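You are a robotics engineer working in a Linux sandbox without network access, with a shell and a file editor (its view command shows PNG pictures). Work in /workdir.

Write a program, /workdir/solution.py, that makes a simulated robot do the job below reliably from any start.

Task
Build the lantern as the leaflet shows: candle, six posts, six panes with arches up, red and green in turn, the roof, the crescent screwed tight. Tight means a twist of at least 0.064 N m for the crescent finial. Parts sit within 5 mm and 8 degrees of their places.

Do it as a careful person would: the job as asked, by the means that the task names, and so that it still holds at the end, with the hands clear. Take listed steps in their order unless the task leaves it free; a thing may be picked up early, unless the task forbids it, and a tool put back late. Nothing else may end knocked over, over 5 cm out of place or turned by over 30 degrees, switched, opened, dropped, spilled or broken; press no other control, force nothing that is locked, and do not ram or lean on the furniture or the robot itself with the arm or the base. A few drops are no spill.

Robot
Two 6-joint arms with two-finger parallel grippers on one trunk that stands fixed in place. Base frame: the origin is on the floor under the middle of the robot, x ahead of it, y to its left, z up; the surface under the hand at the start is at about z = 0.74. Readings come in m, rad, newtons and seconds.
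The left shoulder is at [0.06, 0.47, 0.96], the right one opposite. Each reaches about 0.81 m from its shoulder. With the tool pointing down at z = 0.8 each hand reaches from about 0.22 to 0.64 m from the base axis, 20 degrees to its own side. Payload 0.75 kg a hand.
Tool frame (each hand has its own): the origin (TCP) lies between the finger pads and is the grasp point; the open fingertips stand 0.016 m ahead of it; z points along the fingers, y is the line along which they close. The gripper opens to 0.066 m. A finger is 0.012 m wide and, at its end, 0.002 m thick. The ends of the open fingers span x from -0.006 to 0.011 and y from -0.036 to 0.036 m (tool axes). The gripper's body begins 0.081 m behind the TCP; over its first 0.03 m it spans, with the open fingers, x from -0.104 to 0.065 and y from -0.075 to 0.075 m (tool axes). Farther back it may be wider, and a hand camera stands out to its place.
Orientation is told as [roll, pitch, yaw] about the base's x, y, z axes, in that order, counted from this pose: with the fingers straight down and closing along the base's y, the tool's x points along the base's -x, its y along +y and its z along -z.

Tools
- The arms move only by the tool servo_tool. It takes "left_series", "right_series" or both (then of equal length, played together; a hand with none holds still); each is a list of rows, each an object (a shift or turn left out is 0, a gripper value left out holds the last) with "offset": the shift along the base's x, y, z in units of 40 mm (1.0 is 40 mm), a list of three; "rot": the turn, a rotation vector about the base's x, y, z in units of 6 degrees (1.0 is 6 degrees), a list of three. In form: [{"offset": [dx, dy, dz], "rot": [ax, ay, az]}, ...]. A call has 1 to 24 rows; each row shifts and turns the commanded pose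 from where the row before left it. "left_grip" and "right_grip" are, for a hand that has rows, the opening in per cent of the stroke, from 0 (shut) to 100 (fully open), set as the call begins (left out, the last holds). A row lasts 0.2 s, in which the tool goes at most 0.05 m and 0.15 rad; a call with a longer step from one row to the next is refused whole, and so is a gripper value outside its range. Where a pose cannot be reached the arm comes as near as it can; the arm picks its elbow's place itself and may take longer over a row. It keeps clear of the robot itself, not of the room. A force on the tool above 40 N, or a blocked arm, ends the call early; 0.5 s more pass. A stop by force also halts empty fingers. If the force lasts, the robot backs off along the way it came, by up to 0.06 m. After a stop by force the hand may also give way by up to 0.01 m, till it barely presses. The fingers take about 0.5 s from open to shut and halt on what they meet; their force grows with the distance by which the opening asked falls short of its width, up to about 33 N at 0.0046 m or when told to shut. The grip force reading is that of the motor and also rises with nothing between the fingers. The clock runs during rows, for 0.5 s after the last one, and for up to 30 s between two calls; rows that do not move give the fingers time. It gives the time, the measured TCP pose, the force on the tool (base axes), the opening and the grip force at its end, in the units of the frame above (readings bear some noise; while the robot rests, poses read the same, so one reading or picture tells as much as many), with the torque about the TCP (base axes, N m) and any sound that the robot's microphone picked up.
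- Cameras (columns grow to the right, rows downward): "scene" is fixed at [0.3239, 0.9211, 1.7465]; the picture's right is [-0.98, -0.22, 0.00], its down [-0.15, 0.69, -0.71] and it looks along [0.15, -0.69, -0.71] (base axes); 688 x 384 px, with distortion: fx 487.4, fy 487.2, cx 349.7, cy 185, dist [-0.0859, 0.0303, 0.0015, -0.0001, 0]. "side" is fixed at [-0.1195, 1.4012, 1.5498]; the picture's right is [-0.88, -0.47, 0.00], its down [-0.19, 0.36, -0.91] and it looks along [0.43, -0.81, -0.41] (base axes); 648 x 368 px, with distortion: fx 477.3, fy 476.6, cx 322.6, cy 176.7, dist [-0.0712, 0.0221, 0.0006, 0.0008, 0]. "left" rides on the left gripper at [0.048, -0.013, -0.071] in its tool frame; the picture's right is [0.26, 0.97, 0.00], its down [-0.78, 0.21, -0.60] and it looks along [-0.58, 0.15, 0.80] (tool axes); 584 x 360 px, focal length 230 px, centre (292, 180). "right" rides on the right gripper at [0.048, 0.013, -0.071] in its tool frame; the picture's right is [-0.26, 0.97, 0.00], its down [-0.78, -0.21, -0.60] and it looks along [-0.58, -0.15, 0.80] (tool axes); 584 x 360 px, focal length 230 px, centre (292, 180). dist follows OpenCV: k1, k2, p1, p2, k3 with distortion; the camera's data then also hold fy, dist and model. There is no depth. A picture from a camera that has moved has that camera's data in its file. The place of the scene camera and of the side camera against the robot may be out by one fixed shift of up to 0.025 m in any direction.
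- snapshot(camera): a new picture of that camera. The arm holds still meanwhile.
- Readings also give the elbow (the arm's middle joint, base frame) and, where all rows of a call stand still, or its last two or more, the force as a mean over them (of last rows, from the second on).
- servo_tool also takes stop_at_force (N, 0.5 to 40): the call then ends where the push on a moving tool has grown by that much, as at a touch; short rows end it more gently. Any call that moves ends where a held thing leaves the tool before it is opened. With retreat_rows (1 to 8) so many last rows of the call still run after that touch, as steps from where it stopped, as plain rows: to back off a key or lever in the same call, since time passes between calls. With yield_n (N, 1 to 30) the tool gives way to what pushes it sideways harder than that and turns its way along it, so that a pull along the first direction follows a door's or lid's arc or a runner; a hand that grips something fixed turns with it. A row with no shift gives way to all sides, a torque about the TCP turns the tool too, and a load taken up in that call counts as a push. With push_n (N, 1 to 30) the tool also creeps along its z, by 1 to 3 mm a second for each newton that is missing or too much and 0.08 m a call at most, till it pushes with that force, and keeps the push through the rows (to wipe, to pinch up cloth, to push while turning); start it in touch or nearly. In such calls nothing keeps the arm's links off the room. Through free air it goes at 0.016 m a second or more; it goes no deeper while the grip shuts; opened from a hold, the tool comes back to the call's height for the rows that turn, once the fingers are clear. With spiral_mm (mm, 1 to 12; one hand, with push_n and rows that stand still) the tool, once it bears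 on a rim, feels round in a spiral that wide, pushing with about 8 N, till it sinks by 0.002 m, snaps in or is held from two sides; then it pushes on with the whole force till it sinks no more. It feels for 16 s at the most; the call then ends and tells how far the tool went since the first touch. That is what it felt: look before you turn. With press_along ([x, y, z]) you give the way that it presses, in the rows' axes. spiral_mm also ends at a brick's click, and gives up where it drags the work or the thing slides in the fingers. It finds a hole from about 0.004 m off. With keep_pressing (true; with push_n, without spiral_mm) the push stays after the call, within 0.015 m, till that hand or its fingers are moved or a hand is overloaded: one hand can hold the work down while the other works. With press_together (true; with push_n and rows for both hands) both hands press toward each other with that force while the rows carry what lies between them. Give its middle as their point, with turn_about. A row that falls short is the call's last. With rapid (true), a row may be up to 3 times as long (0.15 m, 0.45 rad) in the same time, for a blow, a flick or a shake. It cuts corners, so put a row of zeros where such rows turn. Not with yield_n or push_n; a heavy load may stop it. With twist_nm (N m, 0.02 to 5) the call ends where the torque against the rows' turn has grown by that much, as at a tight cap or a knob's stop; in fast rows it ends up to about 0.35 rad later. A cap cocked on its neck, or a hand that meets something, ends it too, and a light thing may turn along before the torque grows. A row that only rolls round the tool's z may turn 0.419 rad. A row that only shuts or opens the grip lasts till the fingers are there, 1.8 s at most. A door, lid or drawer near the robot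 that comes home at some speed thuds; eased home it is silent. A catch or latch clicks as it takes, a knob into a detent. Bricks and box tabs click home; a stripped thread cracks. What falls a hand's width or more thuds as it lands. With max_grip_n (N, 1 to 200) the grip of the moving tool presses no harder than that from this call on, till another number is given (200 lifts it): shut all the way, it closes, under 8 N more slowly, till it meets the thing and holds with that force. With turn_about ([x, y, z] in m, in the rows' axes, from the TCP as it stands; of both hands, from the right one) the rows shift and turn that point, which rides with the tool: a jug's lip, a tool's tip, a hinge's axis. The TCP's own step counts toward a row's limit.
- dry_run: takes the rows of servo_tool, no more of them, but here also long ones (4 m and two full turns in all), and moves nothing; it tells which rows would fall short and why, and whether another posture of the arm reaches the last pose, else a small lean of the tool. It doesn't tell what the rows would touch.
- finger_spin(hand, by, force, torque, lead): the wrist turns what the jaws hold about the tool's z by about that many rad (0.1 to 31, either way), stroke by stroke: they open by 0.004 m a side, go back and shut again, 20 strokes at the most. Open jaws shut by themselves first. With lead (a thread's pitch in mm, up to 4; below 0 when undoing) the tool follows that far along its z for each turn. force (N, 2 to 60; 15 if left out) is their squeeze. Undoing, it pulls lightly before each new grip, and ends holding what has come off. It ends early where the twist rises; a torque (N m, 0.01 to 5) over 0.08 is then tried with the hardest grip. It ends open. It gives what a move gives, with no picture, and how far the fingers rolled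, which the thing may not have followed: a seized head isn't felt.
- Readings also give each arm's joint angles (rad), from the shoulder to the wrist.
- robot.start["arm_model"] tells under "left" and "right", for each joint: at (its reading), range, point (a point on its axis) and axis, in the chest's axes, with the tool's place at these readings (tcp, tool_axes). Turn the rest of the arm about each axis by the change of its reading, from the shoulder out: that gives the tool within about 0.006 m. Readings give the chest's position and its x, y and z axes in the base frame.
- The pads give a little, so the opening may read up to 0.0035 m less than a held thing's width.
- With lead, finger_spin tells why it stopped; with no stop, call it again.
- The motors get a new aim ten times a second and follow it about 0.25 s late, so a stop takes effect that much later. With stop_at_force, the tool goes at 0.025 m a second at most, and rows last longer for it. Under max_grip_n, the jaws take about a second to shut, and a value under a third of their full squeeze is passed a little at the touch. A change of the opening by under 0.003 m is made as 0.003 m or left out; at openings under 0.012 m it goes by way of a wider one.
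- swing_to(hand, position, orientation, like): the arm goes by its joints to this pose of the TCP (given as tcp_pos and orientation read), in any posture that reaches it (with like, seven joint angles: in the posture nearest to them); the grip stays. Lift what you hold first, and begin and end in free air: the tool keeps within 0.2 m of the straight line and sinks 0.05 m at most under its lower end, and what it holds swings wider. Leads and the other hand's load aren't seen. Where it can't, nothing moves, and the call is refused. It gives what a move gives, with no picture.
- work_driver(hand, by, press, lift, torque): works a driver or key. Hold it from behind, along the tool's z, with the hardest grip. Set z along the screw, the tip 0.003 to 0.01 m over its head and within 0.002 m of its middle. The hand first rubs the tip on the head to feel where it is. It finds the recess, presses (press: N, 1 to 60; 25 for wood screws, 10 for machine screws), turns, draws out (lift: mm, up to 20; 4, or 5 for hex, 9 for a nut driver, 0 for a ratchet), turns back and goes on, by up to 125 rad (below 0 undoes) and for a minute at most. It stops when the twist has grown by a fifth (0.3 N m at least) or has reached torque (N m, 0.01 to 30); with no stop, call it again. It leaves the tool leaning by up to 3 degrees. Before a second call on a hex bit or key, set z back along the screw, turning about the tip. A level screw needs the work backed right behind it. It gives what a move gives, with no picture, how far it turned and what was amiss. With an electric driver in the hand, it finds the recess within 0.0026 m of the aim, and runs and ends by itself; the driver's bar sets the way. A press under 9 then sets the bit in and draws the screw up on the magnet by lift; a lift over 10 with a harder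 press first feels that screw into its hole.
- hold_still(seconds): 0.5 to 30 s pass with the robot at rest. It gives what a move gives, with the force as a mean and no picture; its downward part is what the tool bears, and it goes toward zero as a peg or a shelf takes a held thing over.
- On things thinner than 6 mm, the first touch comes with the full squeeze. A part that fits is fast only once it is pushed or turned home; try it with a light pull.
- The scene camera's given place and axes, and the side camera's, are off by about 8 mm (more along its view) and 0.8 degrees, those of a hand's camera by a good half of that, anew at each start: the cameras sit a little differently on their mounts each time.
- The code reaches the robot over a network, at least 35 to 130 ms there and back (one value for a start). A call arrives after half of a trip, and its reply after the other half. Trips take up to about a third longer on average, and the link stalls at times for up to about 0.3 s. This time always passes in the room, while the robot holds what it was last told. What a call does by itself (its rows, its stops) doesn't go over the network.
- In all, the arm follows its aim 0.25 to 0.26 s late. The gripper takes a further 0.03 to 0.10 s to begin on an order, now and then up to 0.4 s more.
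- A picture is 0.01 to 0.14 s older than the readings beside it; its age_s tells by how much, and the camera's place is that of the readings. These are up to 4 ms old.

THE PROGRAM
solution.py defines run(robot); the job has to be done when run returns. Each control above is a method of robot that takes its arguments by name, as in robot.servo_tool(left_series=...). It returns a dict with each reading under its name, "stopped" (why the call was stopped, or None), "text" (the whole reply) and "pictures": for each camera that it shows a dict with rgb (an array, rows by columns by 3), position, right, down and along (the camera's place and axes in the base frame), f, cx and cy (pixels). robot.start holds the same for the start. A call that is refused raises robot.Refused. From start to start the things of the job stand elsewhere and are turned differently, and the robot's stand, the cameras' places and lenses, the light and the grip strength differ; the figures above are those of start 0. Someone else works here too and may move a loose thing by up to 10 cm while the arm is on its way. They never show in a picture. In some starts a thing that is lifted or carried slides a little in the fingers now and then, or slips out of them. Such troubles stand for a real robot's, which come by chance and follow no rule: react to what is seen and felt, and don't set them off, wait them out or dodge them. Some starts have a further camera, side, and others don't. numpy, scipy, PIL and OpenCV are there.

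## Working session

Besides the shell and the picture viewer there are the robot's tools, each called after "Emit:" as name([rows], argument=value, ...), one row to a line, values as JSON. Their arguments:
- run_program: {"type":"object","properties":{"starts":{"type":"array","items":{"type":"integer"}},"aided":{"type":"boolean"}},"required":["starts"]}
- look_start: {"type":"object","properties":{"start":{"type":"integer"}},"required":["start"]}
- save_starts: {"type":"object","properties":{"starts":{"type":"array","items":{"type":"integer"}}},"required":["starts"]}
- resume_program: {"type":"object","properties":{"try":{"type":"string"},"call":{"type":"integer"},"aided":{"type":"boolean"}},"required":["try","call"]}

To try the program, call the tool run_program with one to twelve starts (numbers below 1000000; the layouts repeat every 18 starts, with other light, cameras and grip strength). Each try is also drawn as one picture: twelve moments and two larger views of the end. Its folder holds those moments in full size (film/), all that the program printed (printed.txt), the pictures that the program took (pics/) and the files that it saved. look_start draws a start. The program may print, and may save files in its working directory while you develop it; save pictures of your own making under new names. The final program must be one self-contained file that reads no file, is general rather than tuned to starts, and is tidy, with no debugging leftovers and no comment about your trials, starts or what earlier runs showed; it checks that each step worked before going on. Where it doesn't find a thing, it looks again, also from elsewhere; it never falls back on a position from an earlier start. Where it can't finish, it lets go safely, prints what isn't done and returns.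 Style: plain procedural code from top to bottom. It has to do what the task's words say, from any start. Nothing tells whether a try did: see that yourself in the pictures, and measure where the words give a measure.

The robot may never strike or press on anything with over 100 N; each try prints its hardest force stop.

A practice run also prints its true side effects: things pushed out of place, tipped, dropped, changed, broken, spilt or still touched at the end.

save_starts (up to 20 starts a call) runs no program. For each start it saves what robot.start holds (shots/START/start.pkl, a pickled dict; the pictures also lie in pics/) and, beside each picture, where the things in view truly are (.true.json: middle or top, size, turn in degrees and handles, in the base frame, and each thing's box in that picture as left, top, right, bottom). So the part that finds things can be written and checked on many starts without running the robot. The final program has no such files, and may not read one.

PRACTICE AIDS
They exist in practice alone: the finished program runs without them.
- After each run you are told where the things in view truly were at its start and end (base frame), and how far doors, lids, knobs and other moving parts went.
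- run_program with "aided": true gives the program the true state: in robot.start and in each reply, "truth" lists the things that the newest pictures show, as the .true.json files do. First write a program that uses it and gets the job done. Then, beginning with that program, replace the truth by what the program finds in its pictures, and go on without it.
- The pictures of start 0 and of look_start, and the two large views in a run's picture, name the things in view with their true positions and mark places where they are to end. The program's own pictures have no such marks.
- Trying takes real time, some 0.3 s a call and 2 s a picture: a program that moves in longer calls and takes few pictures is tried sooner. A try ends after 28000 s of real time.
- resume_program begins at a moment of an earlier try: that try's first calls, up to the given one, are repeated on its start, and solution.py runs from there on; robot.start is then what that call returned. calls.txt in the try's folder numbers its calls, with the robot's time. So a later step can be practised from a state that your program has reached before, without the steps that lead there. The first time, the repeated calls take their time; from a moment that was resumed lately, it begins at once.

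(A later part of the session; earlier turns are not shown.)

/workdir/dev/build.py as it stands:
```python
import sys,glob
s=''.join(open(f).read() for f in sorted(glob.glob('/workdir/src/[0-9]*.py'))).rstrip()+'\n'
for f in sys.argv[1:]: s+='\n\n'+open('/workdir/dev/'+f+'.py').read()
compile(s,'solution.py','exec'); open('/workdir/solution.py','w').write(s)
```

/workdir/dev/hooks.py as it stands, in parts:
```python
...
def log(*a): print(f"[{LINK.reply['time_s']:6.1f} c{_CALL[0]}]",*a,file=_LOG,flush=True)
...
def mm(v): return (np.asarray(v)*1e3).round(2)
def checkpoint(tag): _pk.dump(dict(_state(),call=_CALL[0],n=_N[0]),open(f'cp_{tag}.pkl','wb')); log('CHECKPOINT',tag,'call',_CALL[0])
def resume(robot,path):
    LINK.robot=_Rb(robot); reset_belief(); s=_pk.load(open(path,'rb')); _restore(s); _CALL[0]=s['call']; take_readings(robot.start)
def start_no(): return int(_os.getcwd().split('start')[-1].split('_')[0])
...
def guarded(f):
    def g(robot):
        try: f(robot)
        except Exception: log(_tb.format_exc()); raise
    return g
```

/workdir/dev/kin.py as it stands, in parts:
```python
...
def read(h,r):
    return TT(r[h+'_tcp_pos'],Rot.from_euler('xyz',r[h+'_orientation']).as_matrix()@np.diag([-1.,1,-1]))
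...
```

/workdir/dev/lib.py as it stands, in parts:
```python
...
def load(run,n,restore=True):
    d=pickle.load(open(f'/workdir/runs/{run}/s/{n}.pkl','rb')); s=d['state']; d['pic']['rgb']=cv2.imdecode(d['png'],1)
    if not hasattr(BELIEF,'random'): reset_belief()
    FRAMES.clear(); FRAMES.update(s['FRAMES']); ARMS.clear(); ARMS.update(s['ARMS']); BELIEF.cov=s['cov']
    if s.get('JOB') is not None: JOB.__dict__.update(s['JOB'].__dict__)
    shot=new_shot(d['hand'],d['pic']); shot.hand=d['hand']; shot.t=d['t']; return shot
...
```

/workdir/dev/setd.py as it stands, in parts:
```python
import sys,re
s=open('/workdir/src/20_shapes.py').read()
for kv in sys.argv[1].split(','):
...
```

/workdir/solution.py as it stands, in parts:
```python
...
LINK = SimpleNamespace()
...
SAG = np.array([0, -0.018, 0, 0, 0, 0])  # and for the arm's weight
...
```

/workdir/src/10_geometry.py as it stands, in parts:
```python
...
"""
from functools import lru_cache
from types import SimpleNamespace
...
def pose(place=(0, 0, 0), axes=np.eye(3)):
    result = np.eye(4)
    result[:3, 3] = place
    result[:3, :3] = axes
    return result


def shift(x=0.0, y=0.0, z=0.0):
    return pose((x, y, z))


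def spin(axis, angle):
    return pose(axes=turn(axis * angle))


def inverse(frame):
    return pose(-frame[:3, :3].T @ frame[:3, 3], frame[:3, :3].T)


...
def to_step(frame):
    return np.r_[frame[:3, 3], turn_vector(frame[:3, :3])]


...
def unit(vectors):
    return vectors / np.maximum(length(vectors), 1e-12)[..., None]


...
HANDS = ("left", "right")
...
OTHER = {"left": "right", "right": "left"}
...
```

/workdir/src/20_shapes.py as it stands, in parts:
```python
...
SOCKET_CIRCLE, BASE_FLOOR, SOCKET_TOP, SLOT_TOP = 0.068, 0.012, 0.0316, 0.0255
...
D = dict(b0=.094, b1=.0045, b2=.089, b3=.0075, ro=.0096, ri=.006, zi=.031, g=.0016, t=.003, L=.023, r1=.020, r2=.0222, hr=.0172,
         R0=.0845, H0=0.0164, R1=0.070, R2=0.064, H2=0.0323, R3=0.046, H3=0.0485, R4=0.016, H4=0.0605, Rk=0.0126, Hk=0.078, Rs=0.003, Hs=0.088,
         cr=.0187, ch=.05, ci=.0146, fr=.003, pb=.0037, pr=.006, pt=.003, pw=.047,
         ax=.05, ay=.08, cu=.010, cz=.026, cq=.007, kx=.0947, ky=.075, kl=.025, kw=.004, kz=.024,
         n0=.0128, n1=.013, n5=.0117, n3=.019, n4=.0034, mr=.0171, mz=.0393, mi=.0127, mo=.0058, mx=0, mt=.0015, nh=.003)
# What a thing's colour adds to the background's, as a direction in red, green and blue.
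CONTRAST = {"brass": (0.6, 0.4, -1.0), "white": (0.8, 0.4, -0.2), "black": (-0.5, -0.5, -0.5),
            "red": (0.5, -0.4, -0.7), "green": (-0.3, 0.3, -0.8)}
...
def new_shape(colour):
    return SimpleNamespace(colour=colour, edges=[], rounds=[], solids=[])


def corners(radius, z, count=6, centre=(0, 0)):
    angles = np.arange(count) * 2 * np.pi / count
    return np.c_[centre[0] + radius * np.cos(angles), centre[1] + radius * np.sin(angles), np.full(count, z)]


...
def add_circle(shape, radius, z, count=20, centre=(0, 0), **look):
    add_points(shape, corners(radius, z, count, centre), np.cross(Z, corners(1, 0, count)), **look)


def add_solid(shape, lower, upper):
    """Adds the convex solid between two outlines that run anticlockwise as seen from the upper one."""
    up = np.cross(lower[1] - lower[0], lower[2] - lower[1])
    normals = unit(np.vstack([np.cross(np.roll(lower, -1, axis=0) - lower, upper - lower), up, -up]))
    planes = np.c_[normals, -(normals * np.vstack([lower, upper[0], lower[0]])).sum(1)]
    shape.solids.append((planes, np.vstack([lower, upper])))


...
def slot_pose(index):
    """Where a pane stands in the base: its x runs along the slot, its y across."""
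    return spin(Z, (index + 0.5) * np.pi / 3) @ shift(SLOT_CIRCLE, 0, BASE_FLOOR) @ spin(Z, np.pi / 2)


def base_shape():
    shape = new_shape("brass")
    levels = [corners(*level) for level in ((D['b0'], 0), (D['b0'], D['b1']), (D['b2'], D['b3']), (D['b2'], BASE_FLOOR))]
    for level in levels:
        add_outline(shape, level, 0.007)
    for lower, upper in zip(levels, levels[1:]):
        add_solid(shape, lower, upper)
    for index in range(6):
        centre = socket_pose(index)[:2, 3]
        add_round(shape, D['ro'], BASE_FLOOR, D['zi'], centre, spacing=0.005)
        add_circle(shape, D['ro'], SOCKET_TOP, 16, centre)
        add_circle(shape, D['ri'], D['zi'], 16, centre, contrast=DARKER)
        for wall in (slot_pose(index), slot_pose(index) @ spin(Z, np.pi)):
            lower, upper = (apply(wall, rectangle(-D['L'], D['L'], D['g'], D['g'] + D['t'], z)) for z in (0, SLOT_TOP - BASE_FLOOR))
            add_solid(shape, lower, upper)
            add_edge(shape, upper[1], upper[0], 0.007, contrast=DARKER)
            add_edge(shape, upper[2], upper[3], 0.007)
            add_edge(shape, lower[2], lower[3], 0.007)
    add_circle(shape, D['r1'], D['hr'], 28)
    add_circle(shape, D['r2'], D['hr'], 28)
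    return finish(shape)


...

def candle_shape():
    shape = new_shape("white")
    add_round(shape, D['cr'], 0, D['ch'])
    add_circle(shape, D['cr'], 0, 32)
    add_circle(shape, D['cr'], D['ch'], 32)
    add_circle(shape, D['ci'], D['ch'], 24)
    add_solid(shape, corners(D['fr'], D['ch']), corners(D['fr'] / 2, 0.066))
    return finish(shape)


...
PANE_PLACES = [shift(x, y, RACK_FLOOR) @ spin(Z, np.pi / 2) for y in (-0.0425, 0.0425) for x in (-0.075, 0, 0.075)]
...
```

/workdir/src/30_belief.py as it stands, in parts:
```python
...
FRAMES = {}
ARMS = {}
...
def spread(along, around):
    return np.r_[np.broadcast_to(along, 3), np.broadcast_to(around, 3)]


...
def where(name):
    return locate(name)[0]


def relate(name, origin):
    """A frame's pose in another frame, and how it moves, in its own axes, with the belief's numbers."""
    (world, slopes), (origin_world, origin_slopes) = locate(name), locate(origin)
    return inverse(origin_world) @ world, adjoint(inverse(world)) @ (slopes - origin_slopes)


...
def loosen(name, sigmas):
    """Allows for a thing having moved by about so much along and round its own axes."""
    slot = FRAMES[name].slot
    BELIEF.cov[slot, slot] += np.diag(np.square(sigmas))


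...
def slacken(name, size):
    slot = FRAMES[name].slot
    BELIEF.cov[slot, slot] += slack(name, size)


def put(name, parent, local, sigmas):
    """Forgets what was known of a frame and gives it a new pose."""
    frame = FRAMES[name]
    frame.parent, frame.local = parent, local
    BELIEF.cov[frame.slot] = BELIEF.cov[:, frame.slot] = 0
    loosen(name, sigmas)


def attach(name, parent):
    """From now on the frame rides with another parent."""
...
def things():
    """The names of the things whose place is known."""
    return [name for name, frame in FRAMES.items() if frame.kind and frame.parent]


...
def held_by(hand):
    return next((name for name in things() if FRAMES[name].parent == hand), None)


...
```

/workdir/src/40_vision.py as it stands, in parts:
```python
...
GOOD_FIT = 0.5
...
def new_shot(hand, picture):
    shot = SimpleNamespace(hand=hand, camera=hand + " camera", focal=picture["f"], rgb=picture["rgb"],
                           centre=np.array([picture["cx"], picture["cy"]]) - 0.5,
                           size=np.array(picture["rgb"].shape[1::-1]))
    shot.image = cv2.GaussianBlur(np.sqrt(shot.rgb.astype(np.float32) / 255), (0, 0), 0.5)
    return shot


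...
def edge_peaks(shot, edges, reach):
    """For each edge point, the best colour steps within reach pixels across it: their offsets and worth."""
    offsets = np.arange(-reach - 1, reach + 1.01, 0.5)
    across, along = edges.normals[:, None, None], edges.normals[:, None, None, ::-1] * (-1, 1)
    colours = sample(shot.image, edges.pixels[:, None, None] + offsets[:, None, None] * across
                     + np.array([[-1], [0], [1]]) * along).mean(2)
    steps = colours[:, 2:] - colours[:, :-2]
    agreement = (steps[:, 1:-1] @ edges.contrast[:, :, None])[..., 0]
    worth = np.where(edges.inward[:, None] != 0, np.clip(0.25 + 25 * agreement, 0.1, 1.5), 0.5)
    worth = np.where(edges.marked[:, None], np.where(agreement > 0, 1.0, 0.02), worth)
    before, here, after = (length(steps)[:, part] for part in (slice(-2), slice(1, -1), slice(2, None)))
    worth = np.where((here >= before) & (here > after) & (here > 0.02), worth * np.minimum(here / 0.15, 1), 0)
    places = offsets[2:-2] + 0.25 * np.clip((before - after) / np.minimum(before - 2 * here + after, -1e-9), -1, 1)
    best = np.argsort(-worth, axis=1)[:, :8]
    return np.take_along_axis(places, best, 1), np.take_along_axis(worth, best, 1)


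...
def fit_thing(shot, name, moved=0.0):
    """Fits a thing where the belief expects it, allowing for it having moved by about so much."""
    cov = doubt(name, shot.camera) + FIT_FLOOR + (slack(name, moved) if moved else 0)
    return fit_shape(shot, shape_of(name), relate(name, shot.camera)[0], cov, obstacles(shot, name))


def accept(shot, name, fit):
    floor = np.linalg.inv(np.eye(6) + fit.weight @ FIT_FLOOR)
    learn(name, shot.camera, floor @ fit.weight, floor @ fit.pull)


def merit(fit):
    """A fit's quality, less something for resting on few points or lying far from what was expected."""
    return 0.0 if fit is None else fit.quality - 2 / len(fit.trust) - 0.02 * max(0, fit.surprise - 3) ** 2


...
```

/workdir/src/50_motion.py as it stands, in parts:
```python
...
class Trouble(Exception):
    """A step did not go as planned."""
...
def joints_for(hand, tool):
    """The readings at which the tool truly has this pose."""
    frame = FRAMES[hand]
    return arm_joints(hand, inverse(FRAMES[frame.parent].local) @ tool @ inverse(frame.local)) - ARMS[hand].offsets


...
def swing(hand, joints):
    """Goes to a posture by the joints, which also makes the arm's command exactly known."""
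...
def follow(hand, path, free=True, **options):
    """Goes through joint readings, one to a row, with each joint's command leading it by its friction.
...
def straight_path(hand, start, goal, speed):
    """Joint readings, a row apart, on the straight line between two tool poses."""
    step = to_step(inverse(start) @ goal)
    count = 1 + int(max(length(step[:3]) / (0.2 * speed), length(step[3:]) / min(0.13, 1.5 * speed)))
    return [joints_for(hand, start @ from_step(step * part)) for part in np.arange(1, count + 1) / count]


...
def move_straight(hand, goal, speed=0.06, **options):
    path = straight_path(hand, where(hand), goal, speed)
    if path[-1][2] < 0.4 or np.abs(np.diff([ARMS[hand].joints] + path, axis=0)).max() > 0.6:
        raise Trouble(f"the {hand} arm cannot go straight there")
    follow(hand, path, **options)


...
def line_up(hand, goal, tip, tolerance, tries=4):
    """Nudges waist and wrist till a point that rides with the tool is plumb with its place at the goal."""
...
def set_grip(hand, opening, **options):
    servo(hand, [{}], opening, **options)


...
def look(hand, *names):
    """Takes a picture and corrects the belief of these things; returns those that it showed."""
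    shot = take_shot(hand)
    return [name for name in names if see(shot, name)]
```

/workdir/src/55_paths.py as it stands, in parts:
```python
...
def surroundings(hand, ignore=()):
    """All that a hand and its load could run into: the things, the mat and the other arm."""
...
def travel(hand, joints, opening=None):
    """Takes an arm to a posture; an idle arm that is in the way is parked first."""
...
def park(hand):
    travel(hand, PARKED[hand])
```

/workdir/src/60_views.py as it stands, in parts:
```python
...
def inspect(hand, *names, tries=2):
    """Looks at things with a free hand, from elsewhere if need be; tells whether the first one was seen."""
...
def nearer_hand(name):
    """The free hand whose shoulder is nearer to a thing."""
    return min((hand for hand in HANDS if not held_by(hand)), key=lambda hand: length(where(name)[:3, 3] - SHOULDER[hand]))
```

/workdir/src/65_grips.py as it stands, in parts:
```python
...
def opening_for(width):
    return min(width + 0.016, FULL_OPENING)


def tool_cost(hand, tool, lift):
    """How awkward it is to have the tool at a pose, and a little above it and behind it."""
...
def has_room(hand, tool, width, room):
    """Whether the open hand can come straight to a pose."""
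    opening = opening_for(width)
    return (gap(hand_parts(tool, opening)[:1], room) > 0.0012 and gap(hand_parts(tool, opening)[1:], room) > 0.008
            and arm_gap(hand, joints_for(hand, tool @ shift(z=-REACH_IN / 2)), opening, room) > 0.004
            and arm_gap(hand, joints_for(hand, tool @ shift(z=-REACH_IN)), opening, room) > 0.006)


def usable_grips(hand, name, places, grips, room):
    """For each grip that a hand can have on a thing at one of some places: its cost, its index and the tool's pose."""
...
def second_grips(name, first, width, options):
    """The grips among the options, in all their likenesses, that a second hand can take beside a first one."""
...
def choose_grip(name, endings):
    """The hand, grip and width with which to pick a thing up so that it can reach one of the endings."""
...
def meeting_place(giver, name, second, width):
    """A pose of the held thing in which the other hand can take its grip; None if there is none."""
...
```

View /tmp/s.png

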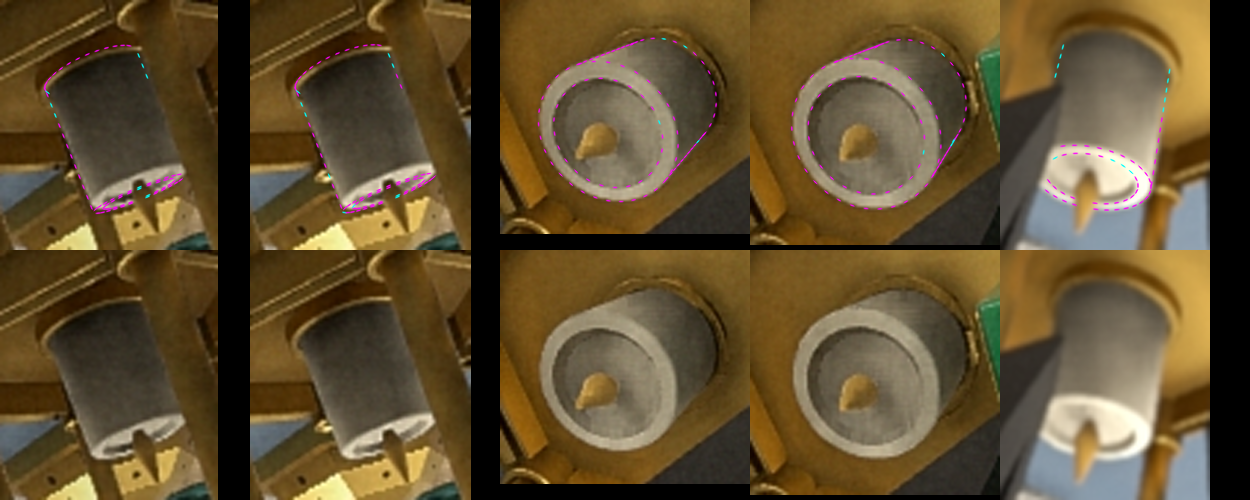

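```bash
cd /workdir; python3 - <<'E'
s=open('src/20_shapes.py').read()
s=s.replace('''    add_circle(shape, D['r1'], D['hr'], 28)
''','''    add_solid(shape, corners(D['r2'], BASE_FLOOR, 12), corners(D['r2'], D['hr'], 12))
    add_circle(shape, D['r1'], D['hr'], 28)
''')
s=s.replace('''def candle_shape():
    shape = new_shape("white")''','''def candle_shape():
    shape = new_shape("wax")''').replace('"black": (-0.5, -0.5, -0.5),','"wax": (0, 0, 0), "black": (-0.5, -0.5, -0.5),')
open('src/20_shapes.py','w').write(s)
s=open('src/40_vision.py').read()
s=s.replace("np.where(edges.inward[:, None] != 0, np.clip","np.where(edges.contrast.any(1)[:, None], np.clip")
open('src/40_vision.py','w').write(s)
E
cat > src/70_handling.py <<'E'
# ---------------------------------------------------------------- handling a thing

GRIP_FORCE = {"candle": 20}


def with_support(name):
    """A thing, after the rack or base that it stands in."""
    parent = FRAMES[name].parent
    return [parent, name] if FRAMES[parent].kind else [name]


def take(hand, name, grip, width):
    """Closes a hand on a thing that lies somewhere or is in the other hand."""
    kind, giver = FRAMES[name].kind, FRAMES[name].parent
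    travel(hand, joints_for(hand, where(name) @ grip @ shift(z=-REACH_IN)), opening_for(width))
    if not look(hand, *with_support(name)) and not (giver in HANDS and look(giver, name)):
        note("not seen before the grip:", name)
    move_straight(hand, where(name) @ grip @ shift(z=-REACH_IN * 0.7))
    line_up(hand, where(name) @ grip @ shift(z=-REACH_IN * 0.7), np.zeros(3), 0.0015, 1)
    move_straight(hand, where(name) @ grip)
    line_up(hand, where(name) @ grip, np.zeros(3), 0.0008, 2)
    note("at grip", name, mm(to_step(inverse(grip) @ relate(hand, name)[0])))
    set_grip(hand, 0, max_grip_n=GRIP_FORCE.get(kind, 200))
    ARMS[hand].grip_width = ARMS[hand].opening
    note("gripped", mm(ARMS[hand].opening), mm(width))
    if not max(0.0007, width - 0.0045) < ARMS[hand].opening < width + 0.0015:
        let_go(hand, width)
        raise Trouble(f"the {hand} hand missed the {kind}")
    attach(name, hand)
    slacken(name, 0.0007)


def let_go(hand, width, parent=None):
    """Opens a hand and draws it back along its fingers; what it held is left on the parent."""
    name = held_by(hand)
    set_grip(hand, opening_for(width))
    if name:
        attach(name, parent)
    move_straight(hand, where(hand) @ shift(z=-REACH_IN), 0.05)


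def pick_up(name, endings):
    hand, grip, width = choose_grip(name, endings)
    note("pick", name, hand, "lean", np.arccos(-(where(name) @ grip)[2, 2]), mm(grip[:3, 3]), joints_for(hand, where(name) @ grip))
    take(hand, name, grip, width)
    move_straight(hand, shift(z=LIFT) @ where(hand), 0.05)
    slacken(name, 0.0007)
    look(hand, name)


def hand_over(name, options):
    """Passes a held thing to the other hand, in one of the grips that this hand can finish with."""
    giver = FRAMES[name].parent
    taker, giver_width = OTHER[giver], ARMS[giver].opening + 0.0013
    for _, second, width in islice(second_grips(name, inverse(FRAMES[name].local), giver_width, options), 6):
        place = meeting_place(giver, name, second, width)
        if place is not None:
            break
    else:
        raise Trouble(f"the hands cannot meet on the {FRAMES[name].kind}")
    note("handover", name, mm(second[:3, 3]), joints_for(giver, place @ inverse(FRAMES[name].local)), joints_for(taker, place @ second))
    travel(giver, joints_for(giver, place @ inverse(FRAMES[name].local)))
    slacken(name, 0.0007)
    inspect(taker, name)
    take(taker, name, second, width)
    let_go(giver, giver_width)
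    slacken(name, 0.001)
    look(giver, name)
    look(taker, name)
    park(giver)


def best_ending(name, places):
    """Of some places and their likenesses, the one that the holding hand brings a thing to most easily; else None."""
    hand, grip = FRAMES[name].parent, inverse(FRAMES[name].local)
    room = surroundings(hand, [OTHER[hand]])
    goals = [place @ same for place in places for same in SAME_LOOK[FRAMES[name].kind]]
    costs = [tool_cost(hand, goal @ grip, LIFT) for goal in goals]
    return next(((costs[k], goals[k]) for k in np.argsort(costs) if costs[k] < 4.5 and has_room(hand, goals[k] @ grip, ARMS[hand].opening, room)),
                (np.inf, None))


def get_hold(name, places, only=None):
    """Gets a thing into a hand that can bring it to one of some places; returns that hand and place.

    With only, just this hand and these grips may do the last part.
    """
    kind = FRAMES[name].kind
    allowed = only or {hand: range(len(GRIPS[kind])) for hand in HANDS}
    endings = {hand: usable_grips(hand, name, places, allowed.get(hand, []), surroundings(hand, [name, OTHER[hand]])) for hand in HANDS}
    note("endings", name, {hand: [(round(c, 2), i) for c, i, _ in options[:3]] for hand, options in endings.items()})
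    if FRAMES[name].parent not in HANDS:
        find(name)
        pick_up(name, endings)
    hand = FRAMES[name].parent
    cost, goal = best_ending(name, places) if hand in allowed else (np.inf, None)
    onward = next(second_grips(name, inverse(FRAMES[name].local), ARMS[hand].opening + 0.0013, endings[OTHER[hand]]), (np.inf,))
    if onward[0] + HANDOVER_COST < cost:
        hand_over(name, endings[OTHER[hand]])
        hand, (cost, goal) = OTHER[hand], best_ending(name, places)
    if goal is None:
        raise Trouble(f"the {kind} is held in a way that does not reach its place")
    return hand, goal


E
sed -i 's/^from functools import lru_cache/from functools import lru_cache\nfrom itertools import islice/' src/10_geometry.py
cat >> dev/hooks.py <<'E'
def note(*a): log(*[np.round(x,2) if isinstance(x,(float,np.floating)) else x for x in a])
_see=see
def see(shot,name):
    fits=[(fit_thing(shot,name,m),m) for m in (0,.004)]; before=relate(name,shot.camera)[0]
    fit,moved=max(fits,key=lambda o:merit(o[0])-20*o[1]); ok=merit(fit)>=GOOD_FIT
    if ok: slacken(name,moved); accept(shot,name,fit)
    log('  shot',shot.n,shot.hand,name,'none' if fit is None else f"{'' if ok else 'X'}{fit.quality:.2f}/{len(fit.trust)}/s{fit.surprise:.1f}{' MOVED' if moved else ''}"); return ok
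_servo=servo
def servo(hand,rows,opening=None,**o):
    try: _servo(hand,rows,opening,**o)
    finally: print(_CALL[0],hand,len(rows),*np.r_[ARMS[hand].joints,ARMS[hand].aim,ARMS[hand].sag,ARMS[hand].opening,LINK.reply[hand+'_ft_force']].round(4),file=_SV,flush=True)
_SV=open('servo.txt','a')
E
sed -i 's/    LINK.robot=_Rb(robot); reset_belief();/    LINK.robot=_Rb(robot); LINK.lenses=_pk.load(open("\/workdir\/dev\/lenses.pkl","rb")); reset_belief();/' dev/hooks.py
python3 - <<'E'
exec(open('/workdir/dev/lib.py').read())
s=pickle.load(open('/workdir/shots/3/start.pkl','rb')); L={h:new_shot(h,s['pictures'][h]) for h in HANDS}
for v in L.values(): v.rgb=v.image=None
pickle.dump(L,open('/workdir/dev/lenses.pkl','wb'))
E
cat > dev/e7.py <<'E'
def find(n):
    slacken(n,.001); L=with_support(n)[::-1]; log('find',n,inspect(nearer_hand(n),*L))
def rel(n,goal): return mm(to_step(inverse(goal)@relate(n,'base')[0]))
def run(robot):
    resume(robot,'/workdir/runs/012_start3/cp_d.pkl'); ARMS['right'].sag=SAG.copy()
    swing('right',PARKED['right']); log(ARMS['right'].joints); park('left')
    for n in things():
        if FRAMES[n].parent=='base': loosen(n,spread(.001,.01))
    put('pane rack','mat',inverse(where('mat'))@shift(.4115,-.2465,where('mat')[2,3])@spin(Z,np.radians(-1)),spread((.001,.001,0),(0,0,.01)))
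    for i,p in enumerate(PANE_PLACES): put(f'pane {i}','pane rack',p,spread((.0005,.0005,.0002),(.025,.005,.02)))
    k=0; n='pane 3'; h,goal=get_hold(n,[where('base')@slot_pose(k)]); goal=inverse(where('base'))@goal; o=OTHER[h]; A=ARMS[h]; L=['base',n]
    T=lambda z,off=(0,0):where('base')@goal@shift(*off,z)@inverse(FRAMES[n].local)
    travel(h,joints_for(h,pose(-.017*unit((where('base')@goal)[:3,3]-where('base')[:3,3])*(1,1,0))@T(.03))); slacken(n,.0005); look(h,*L); log('PANE',h,A.joints)
    move_straight(h,T(.029)); inspect(o,n,'base'); checkpoint('h')
    for off in ((0,0),(0,.001),(0,-.001),(0,.002),(0,-.002)):
        move_straight(h,T(.029,off)); move_straight(h,T(.024,off)); look(h,*L); look(o,*L)
        line_up(h,T(.024,off),FRAMES[n].local[:3,3],.0004,3); log('HOVER',mm(off),rel(n,goal),'sag',mm(A.sag))
        W=where(h); z0=(inverse(goal)@relate(n,'base')[0])[2,3]; last=W
        for z in (.016,.009):
            nxt=shift(z=z-z0)@W; follow(h,straight_path(h,last,nxt,.04),free=False); last=nxt; log('  to',mm(z),rel(n,goal),LINK.reply[h+'_ft_force'])
        slacken(n,.0005); look(o,*L); look(h,*L); log('  seen',rel(n,goal)); follow(h,straight_path(h,last,shift(z=.005)@W,.04),free=False); slacken(n,.0005)
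run=guarded(run)
E
python3 dev/build.py hooks e7 && echo ok
```

```text
ok
```

Emit:
resume_program(try="012_start3", call=231)

```text
start 3: the program ran to its end; ended at 334 s after 76 calls; force stops 0; side effects: lantern pane0 is still touched; picture: runs/018_start3/film.png
truly, at the start (base frame, m): lantern base middle [0.483, -0.008, 0.768], turned -91.0 degrees; battery candle middle [0.309, 0.048, 0.785], turned 37.0 degrees; brass post middle [0.312, 0.284, 0.817], turned -91.0 degrees; red pane middle [0.339, -0.203, 0.816], turned -91.0 degrees; brass post middle [0.311, 0.224, 0.817], turned -91.0 degrees; green pane middle [0.414, -0.204, 0.816], turned -91.0 degrees; brass post middle [0.31, 0.164, 0.817], turned -91.0 degrees; red pane middle [0.489, -0.205, 0.816], turned -91.0 degrees; brass post middle [0.372, 0.284, 0.817], turned -91.0 degrees; green pane middle [0.338, -0.288, 0.816], turned -91.0 degrees; brass post middle [0.371, 0.224, 0.817], turned -91.0 degrees; red pane middle [0.413, -0.289, 0.816], turned -91.0 degrees; brass post middle [0.37, 0.164, 0.817], turned -91.0 degrees; green pane middle [0.488, -0.29, 0.816], turned -91.0 degrees; lantern roof middle [0.544, 0.173, 0.796], turned -180.0 degrees; crescent finial middle [0.412, -0.135, 0.761], turned 14.0 degrees
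truly, at the end (base frame, m): lantern base middle [0.37, 0.008, 0.768], turned -88.0 degrees; battery candle middle [0.369, 0.009, 0.799], turned 40.0 degrees; brass post middle [0.368, 0.076, 0.821], turned -124.0 degrees; red pane middle [0.403, -0.046, 0.848], turned -149.0 degrees; brass post middle [0.31, 0.04, 0.821], turned -124.0 degrees; green pane middle [0.412, -0.204, 0.816], turned -91.0 degrees; brass post middle [0.313, -0.028, 0.821], turned -125.0 degrees; red pane middle [0.488, -0.205, 0.816], turned -91.0 degrees; brass post middle [0.428, 0.044, 0.821], turned -124.0 degrees; green pane middle [0.336, -0.288, 0.816], turned -91.0 degrees; brass post middle [0.431, -0.023, 0.821], turned -124.0 degrees; red pane middle [0.411, -0.289, 0.816], turned -91.0 degrees; brass post middle [0.373, -0.059, 0.821], turned -125.0 degrees; green pane middle [0.487, -0.29, 0.816], turned -91.0 degrees; lantern roof middle [0.542, 0.173, 0.796], turned -180.0 degrees; crescent finial middle [0.41, -0.134, 0.761], turned 14.0 degrees
```

```bash
cd /workdir; cut -c9-170 runs/018_start3/log.txt | awk '/shot/{n++; if(n>22) next} {print}'
```

```text
c232] [ 0.25 -0.44  1.77  0.    1.5  -0.  ]
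c233] endings pane 3 {'left': [], 'right': [(np.float64(0.03), 14), (np.float64(0.1), 13), (np.float64(0.13), 76)]}
c235]   shot 1 right pane rack 0.82/57/s2.6
c235]   shot 1 right pane 3 0.85/142/s1.6
c235] find pane 3 True
c235] pick pane 3 right lean 0.2 [  1.38   0.   102.43] [ 0.7   0.2   2.03  0.18  0.79 -1.  ]
c237]   shot 2 right pane rack 0.85/65/s0.9
c237]   shot 2 right pane 3 0.65/132/s1.5
c241] at grip pane 3 [-0.53  0.27  1.76  5.14 -1.92 -4.01]
c242] gripped 1.7 3.0
c244]   shot 3 right pane 3 0.70/121/s1.5
c246]   shot 4 right base 0.76/211/s2.4
c246]   shot 4 right pane 3 0.79/120/s2.8
c246] PANE right [ 0.95  0.65  1.18 -0.1   1.15  0.4 ]
c249]   shot 5 left base 0.52/219/s2.7
c249]   shot 5 left pane 3 0.72/81/s1.9
c249] CHECKPOINT h call 249
c252]   shot 6 right base 0.80/182/s0.8
c252]   shot 6 right pane 3 0.73/75/s0.8
c253]   shot 7 left base 0.54/221/s1.0
c253]   shot 7 left pane 3 0.67/85/s0.8
c256] HOVER [0. 0.] [-0.96 -0.24 22.39  1.96  4.28 -1.92] sag [ -0.21 -21.2  -12.31   1.58   0.74   0.21]
c257]   to 16.0 [ 0.08 -0.13 17.1   3.15  0.38  0.22] [1.4, 2.5, 4.2]
c258]   to 9.0 [-0.15  0.66 10.51  5.38  0.62 -5.42] [1.5, 1.4, 3.9]
c259]   shot 8 left base X0.51/199/s1.3
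c259]   shot 8 left pane 3 0.67/66/s1.1
c260]   shot 9 right base 0.80/177/s0.8
c260]   shot 9 right pane 3 0.77/52/s0.8
c260]   seen [-0.9   0.32 10.45  3.19  6.58 -5.03]
c264]   shot 10 right base 0.81/184/s1.1
c264]   shot 10 right pane 3 0.71/78/s1.8
c265]   shot 11 left base 0.55/223/s1.7
c265]   shot 11 left pane 3 0.68/87/s0.9
c267] HOVER [0. 1.] [ 0.15  0.81 21.83  1.8  -1.35  2.85] sag [  1.15 -27.86  -6.22  -0.39   0.24   2.65]
c268]   to 16.0 [  1.1    2.53  19.25   3.36 -10.18   0.99] [4.7, 7.1, 14.0]
c269]   to 9.0 [  2.97   3.49  18.89   7.67 -20.03   3.65] [4.2, 5.1, 17.3]
c270]   shot 12 left base 0.55/228/s1.3
c271]   seen [  4.38   4.03  20.93   1.71 -33.18  39.71]
c279] HOVER [ 0. -1.] [-0.86 -0.83 19.81 -5.77 -2.51 46.89] sag [ -0.28 -24.71  -7.35  -0.74  -3.33   1.05]
c280]   to 16.0 [ 0.27 -0.62 17.02 -3.88 -9.47 46.13] [1.6, 2.3, 4.2]
c281]   to 9.0 [  1.45  -0.11  13.43  -1.05 -14.5   48.54] [1.6, 1.5, 9.6]
c283]   seen [  8.01   3.07  17.48   0.17 -67.83  67.6 ]
c291] HOVER [0. 2.] [ -0.18   0.9   18.92  13.86  49.39 -59.15] sag [ -0.68 -24.61  -4.56  -0.46  -2.59  -1.31]
c292]   to 16.0 [  0.04   0.9   16.33  13.87  49.41 -59.14] [0.7, 1.0, 3.2]
c293]   to 9.0 [  1.23   1.26  12.92  15.67  44.38 -58.81] [4.2, 6.6, 12.9]
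c295]   seen [  1.     2.85  14.02  27.36  54.7  -60.67]
c302] HOVER [ 0. -2.] [ 0.24 -2.1  23.84  4.67 -2.88  4.95] sag [ -0.7  -24.08  -7.96  -0.58   0.05  -1.78]
c303]   to 16.0 [ 0.61 -2.24 16.86  6.67 -5.82  5.3 ] [0.9, 3.1, 4.9]
c304]   to 9.0 [  2.33  -1.47  14.5    8.66 -12.77   5.68] [4.0, 5.7, 13.9]
c306]   seen [  7.78  -6.9   18.52 -41.21 -69.46 -22.47]
```

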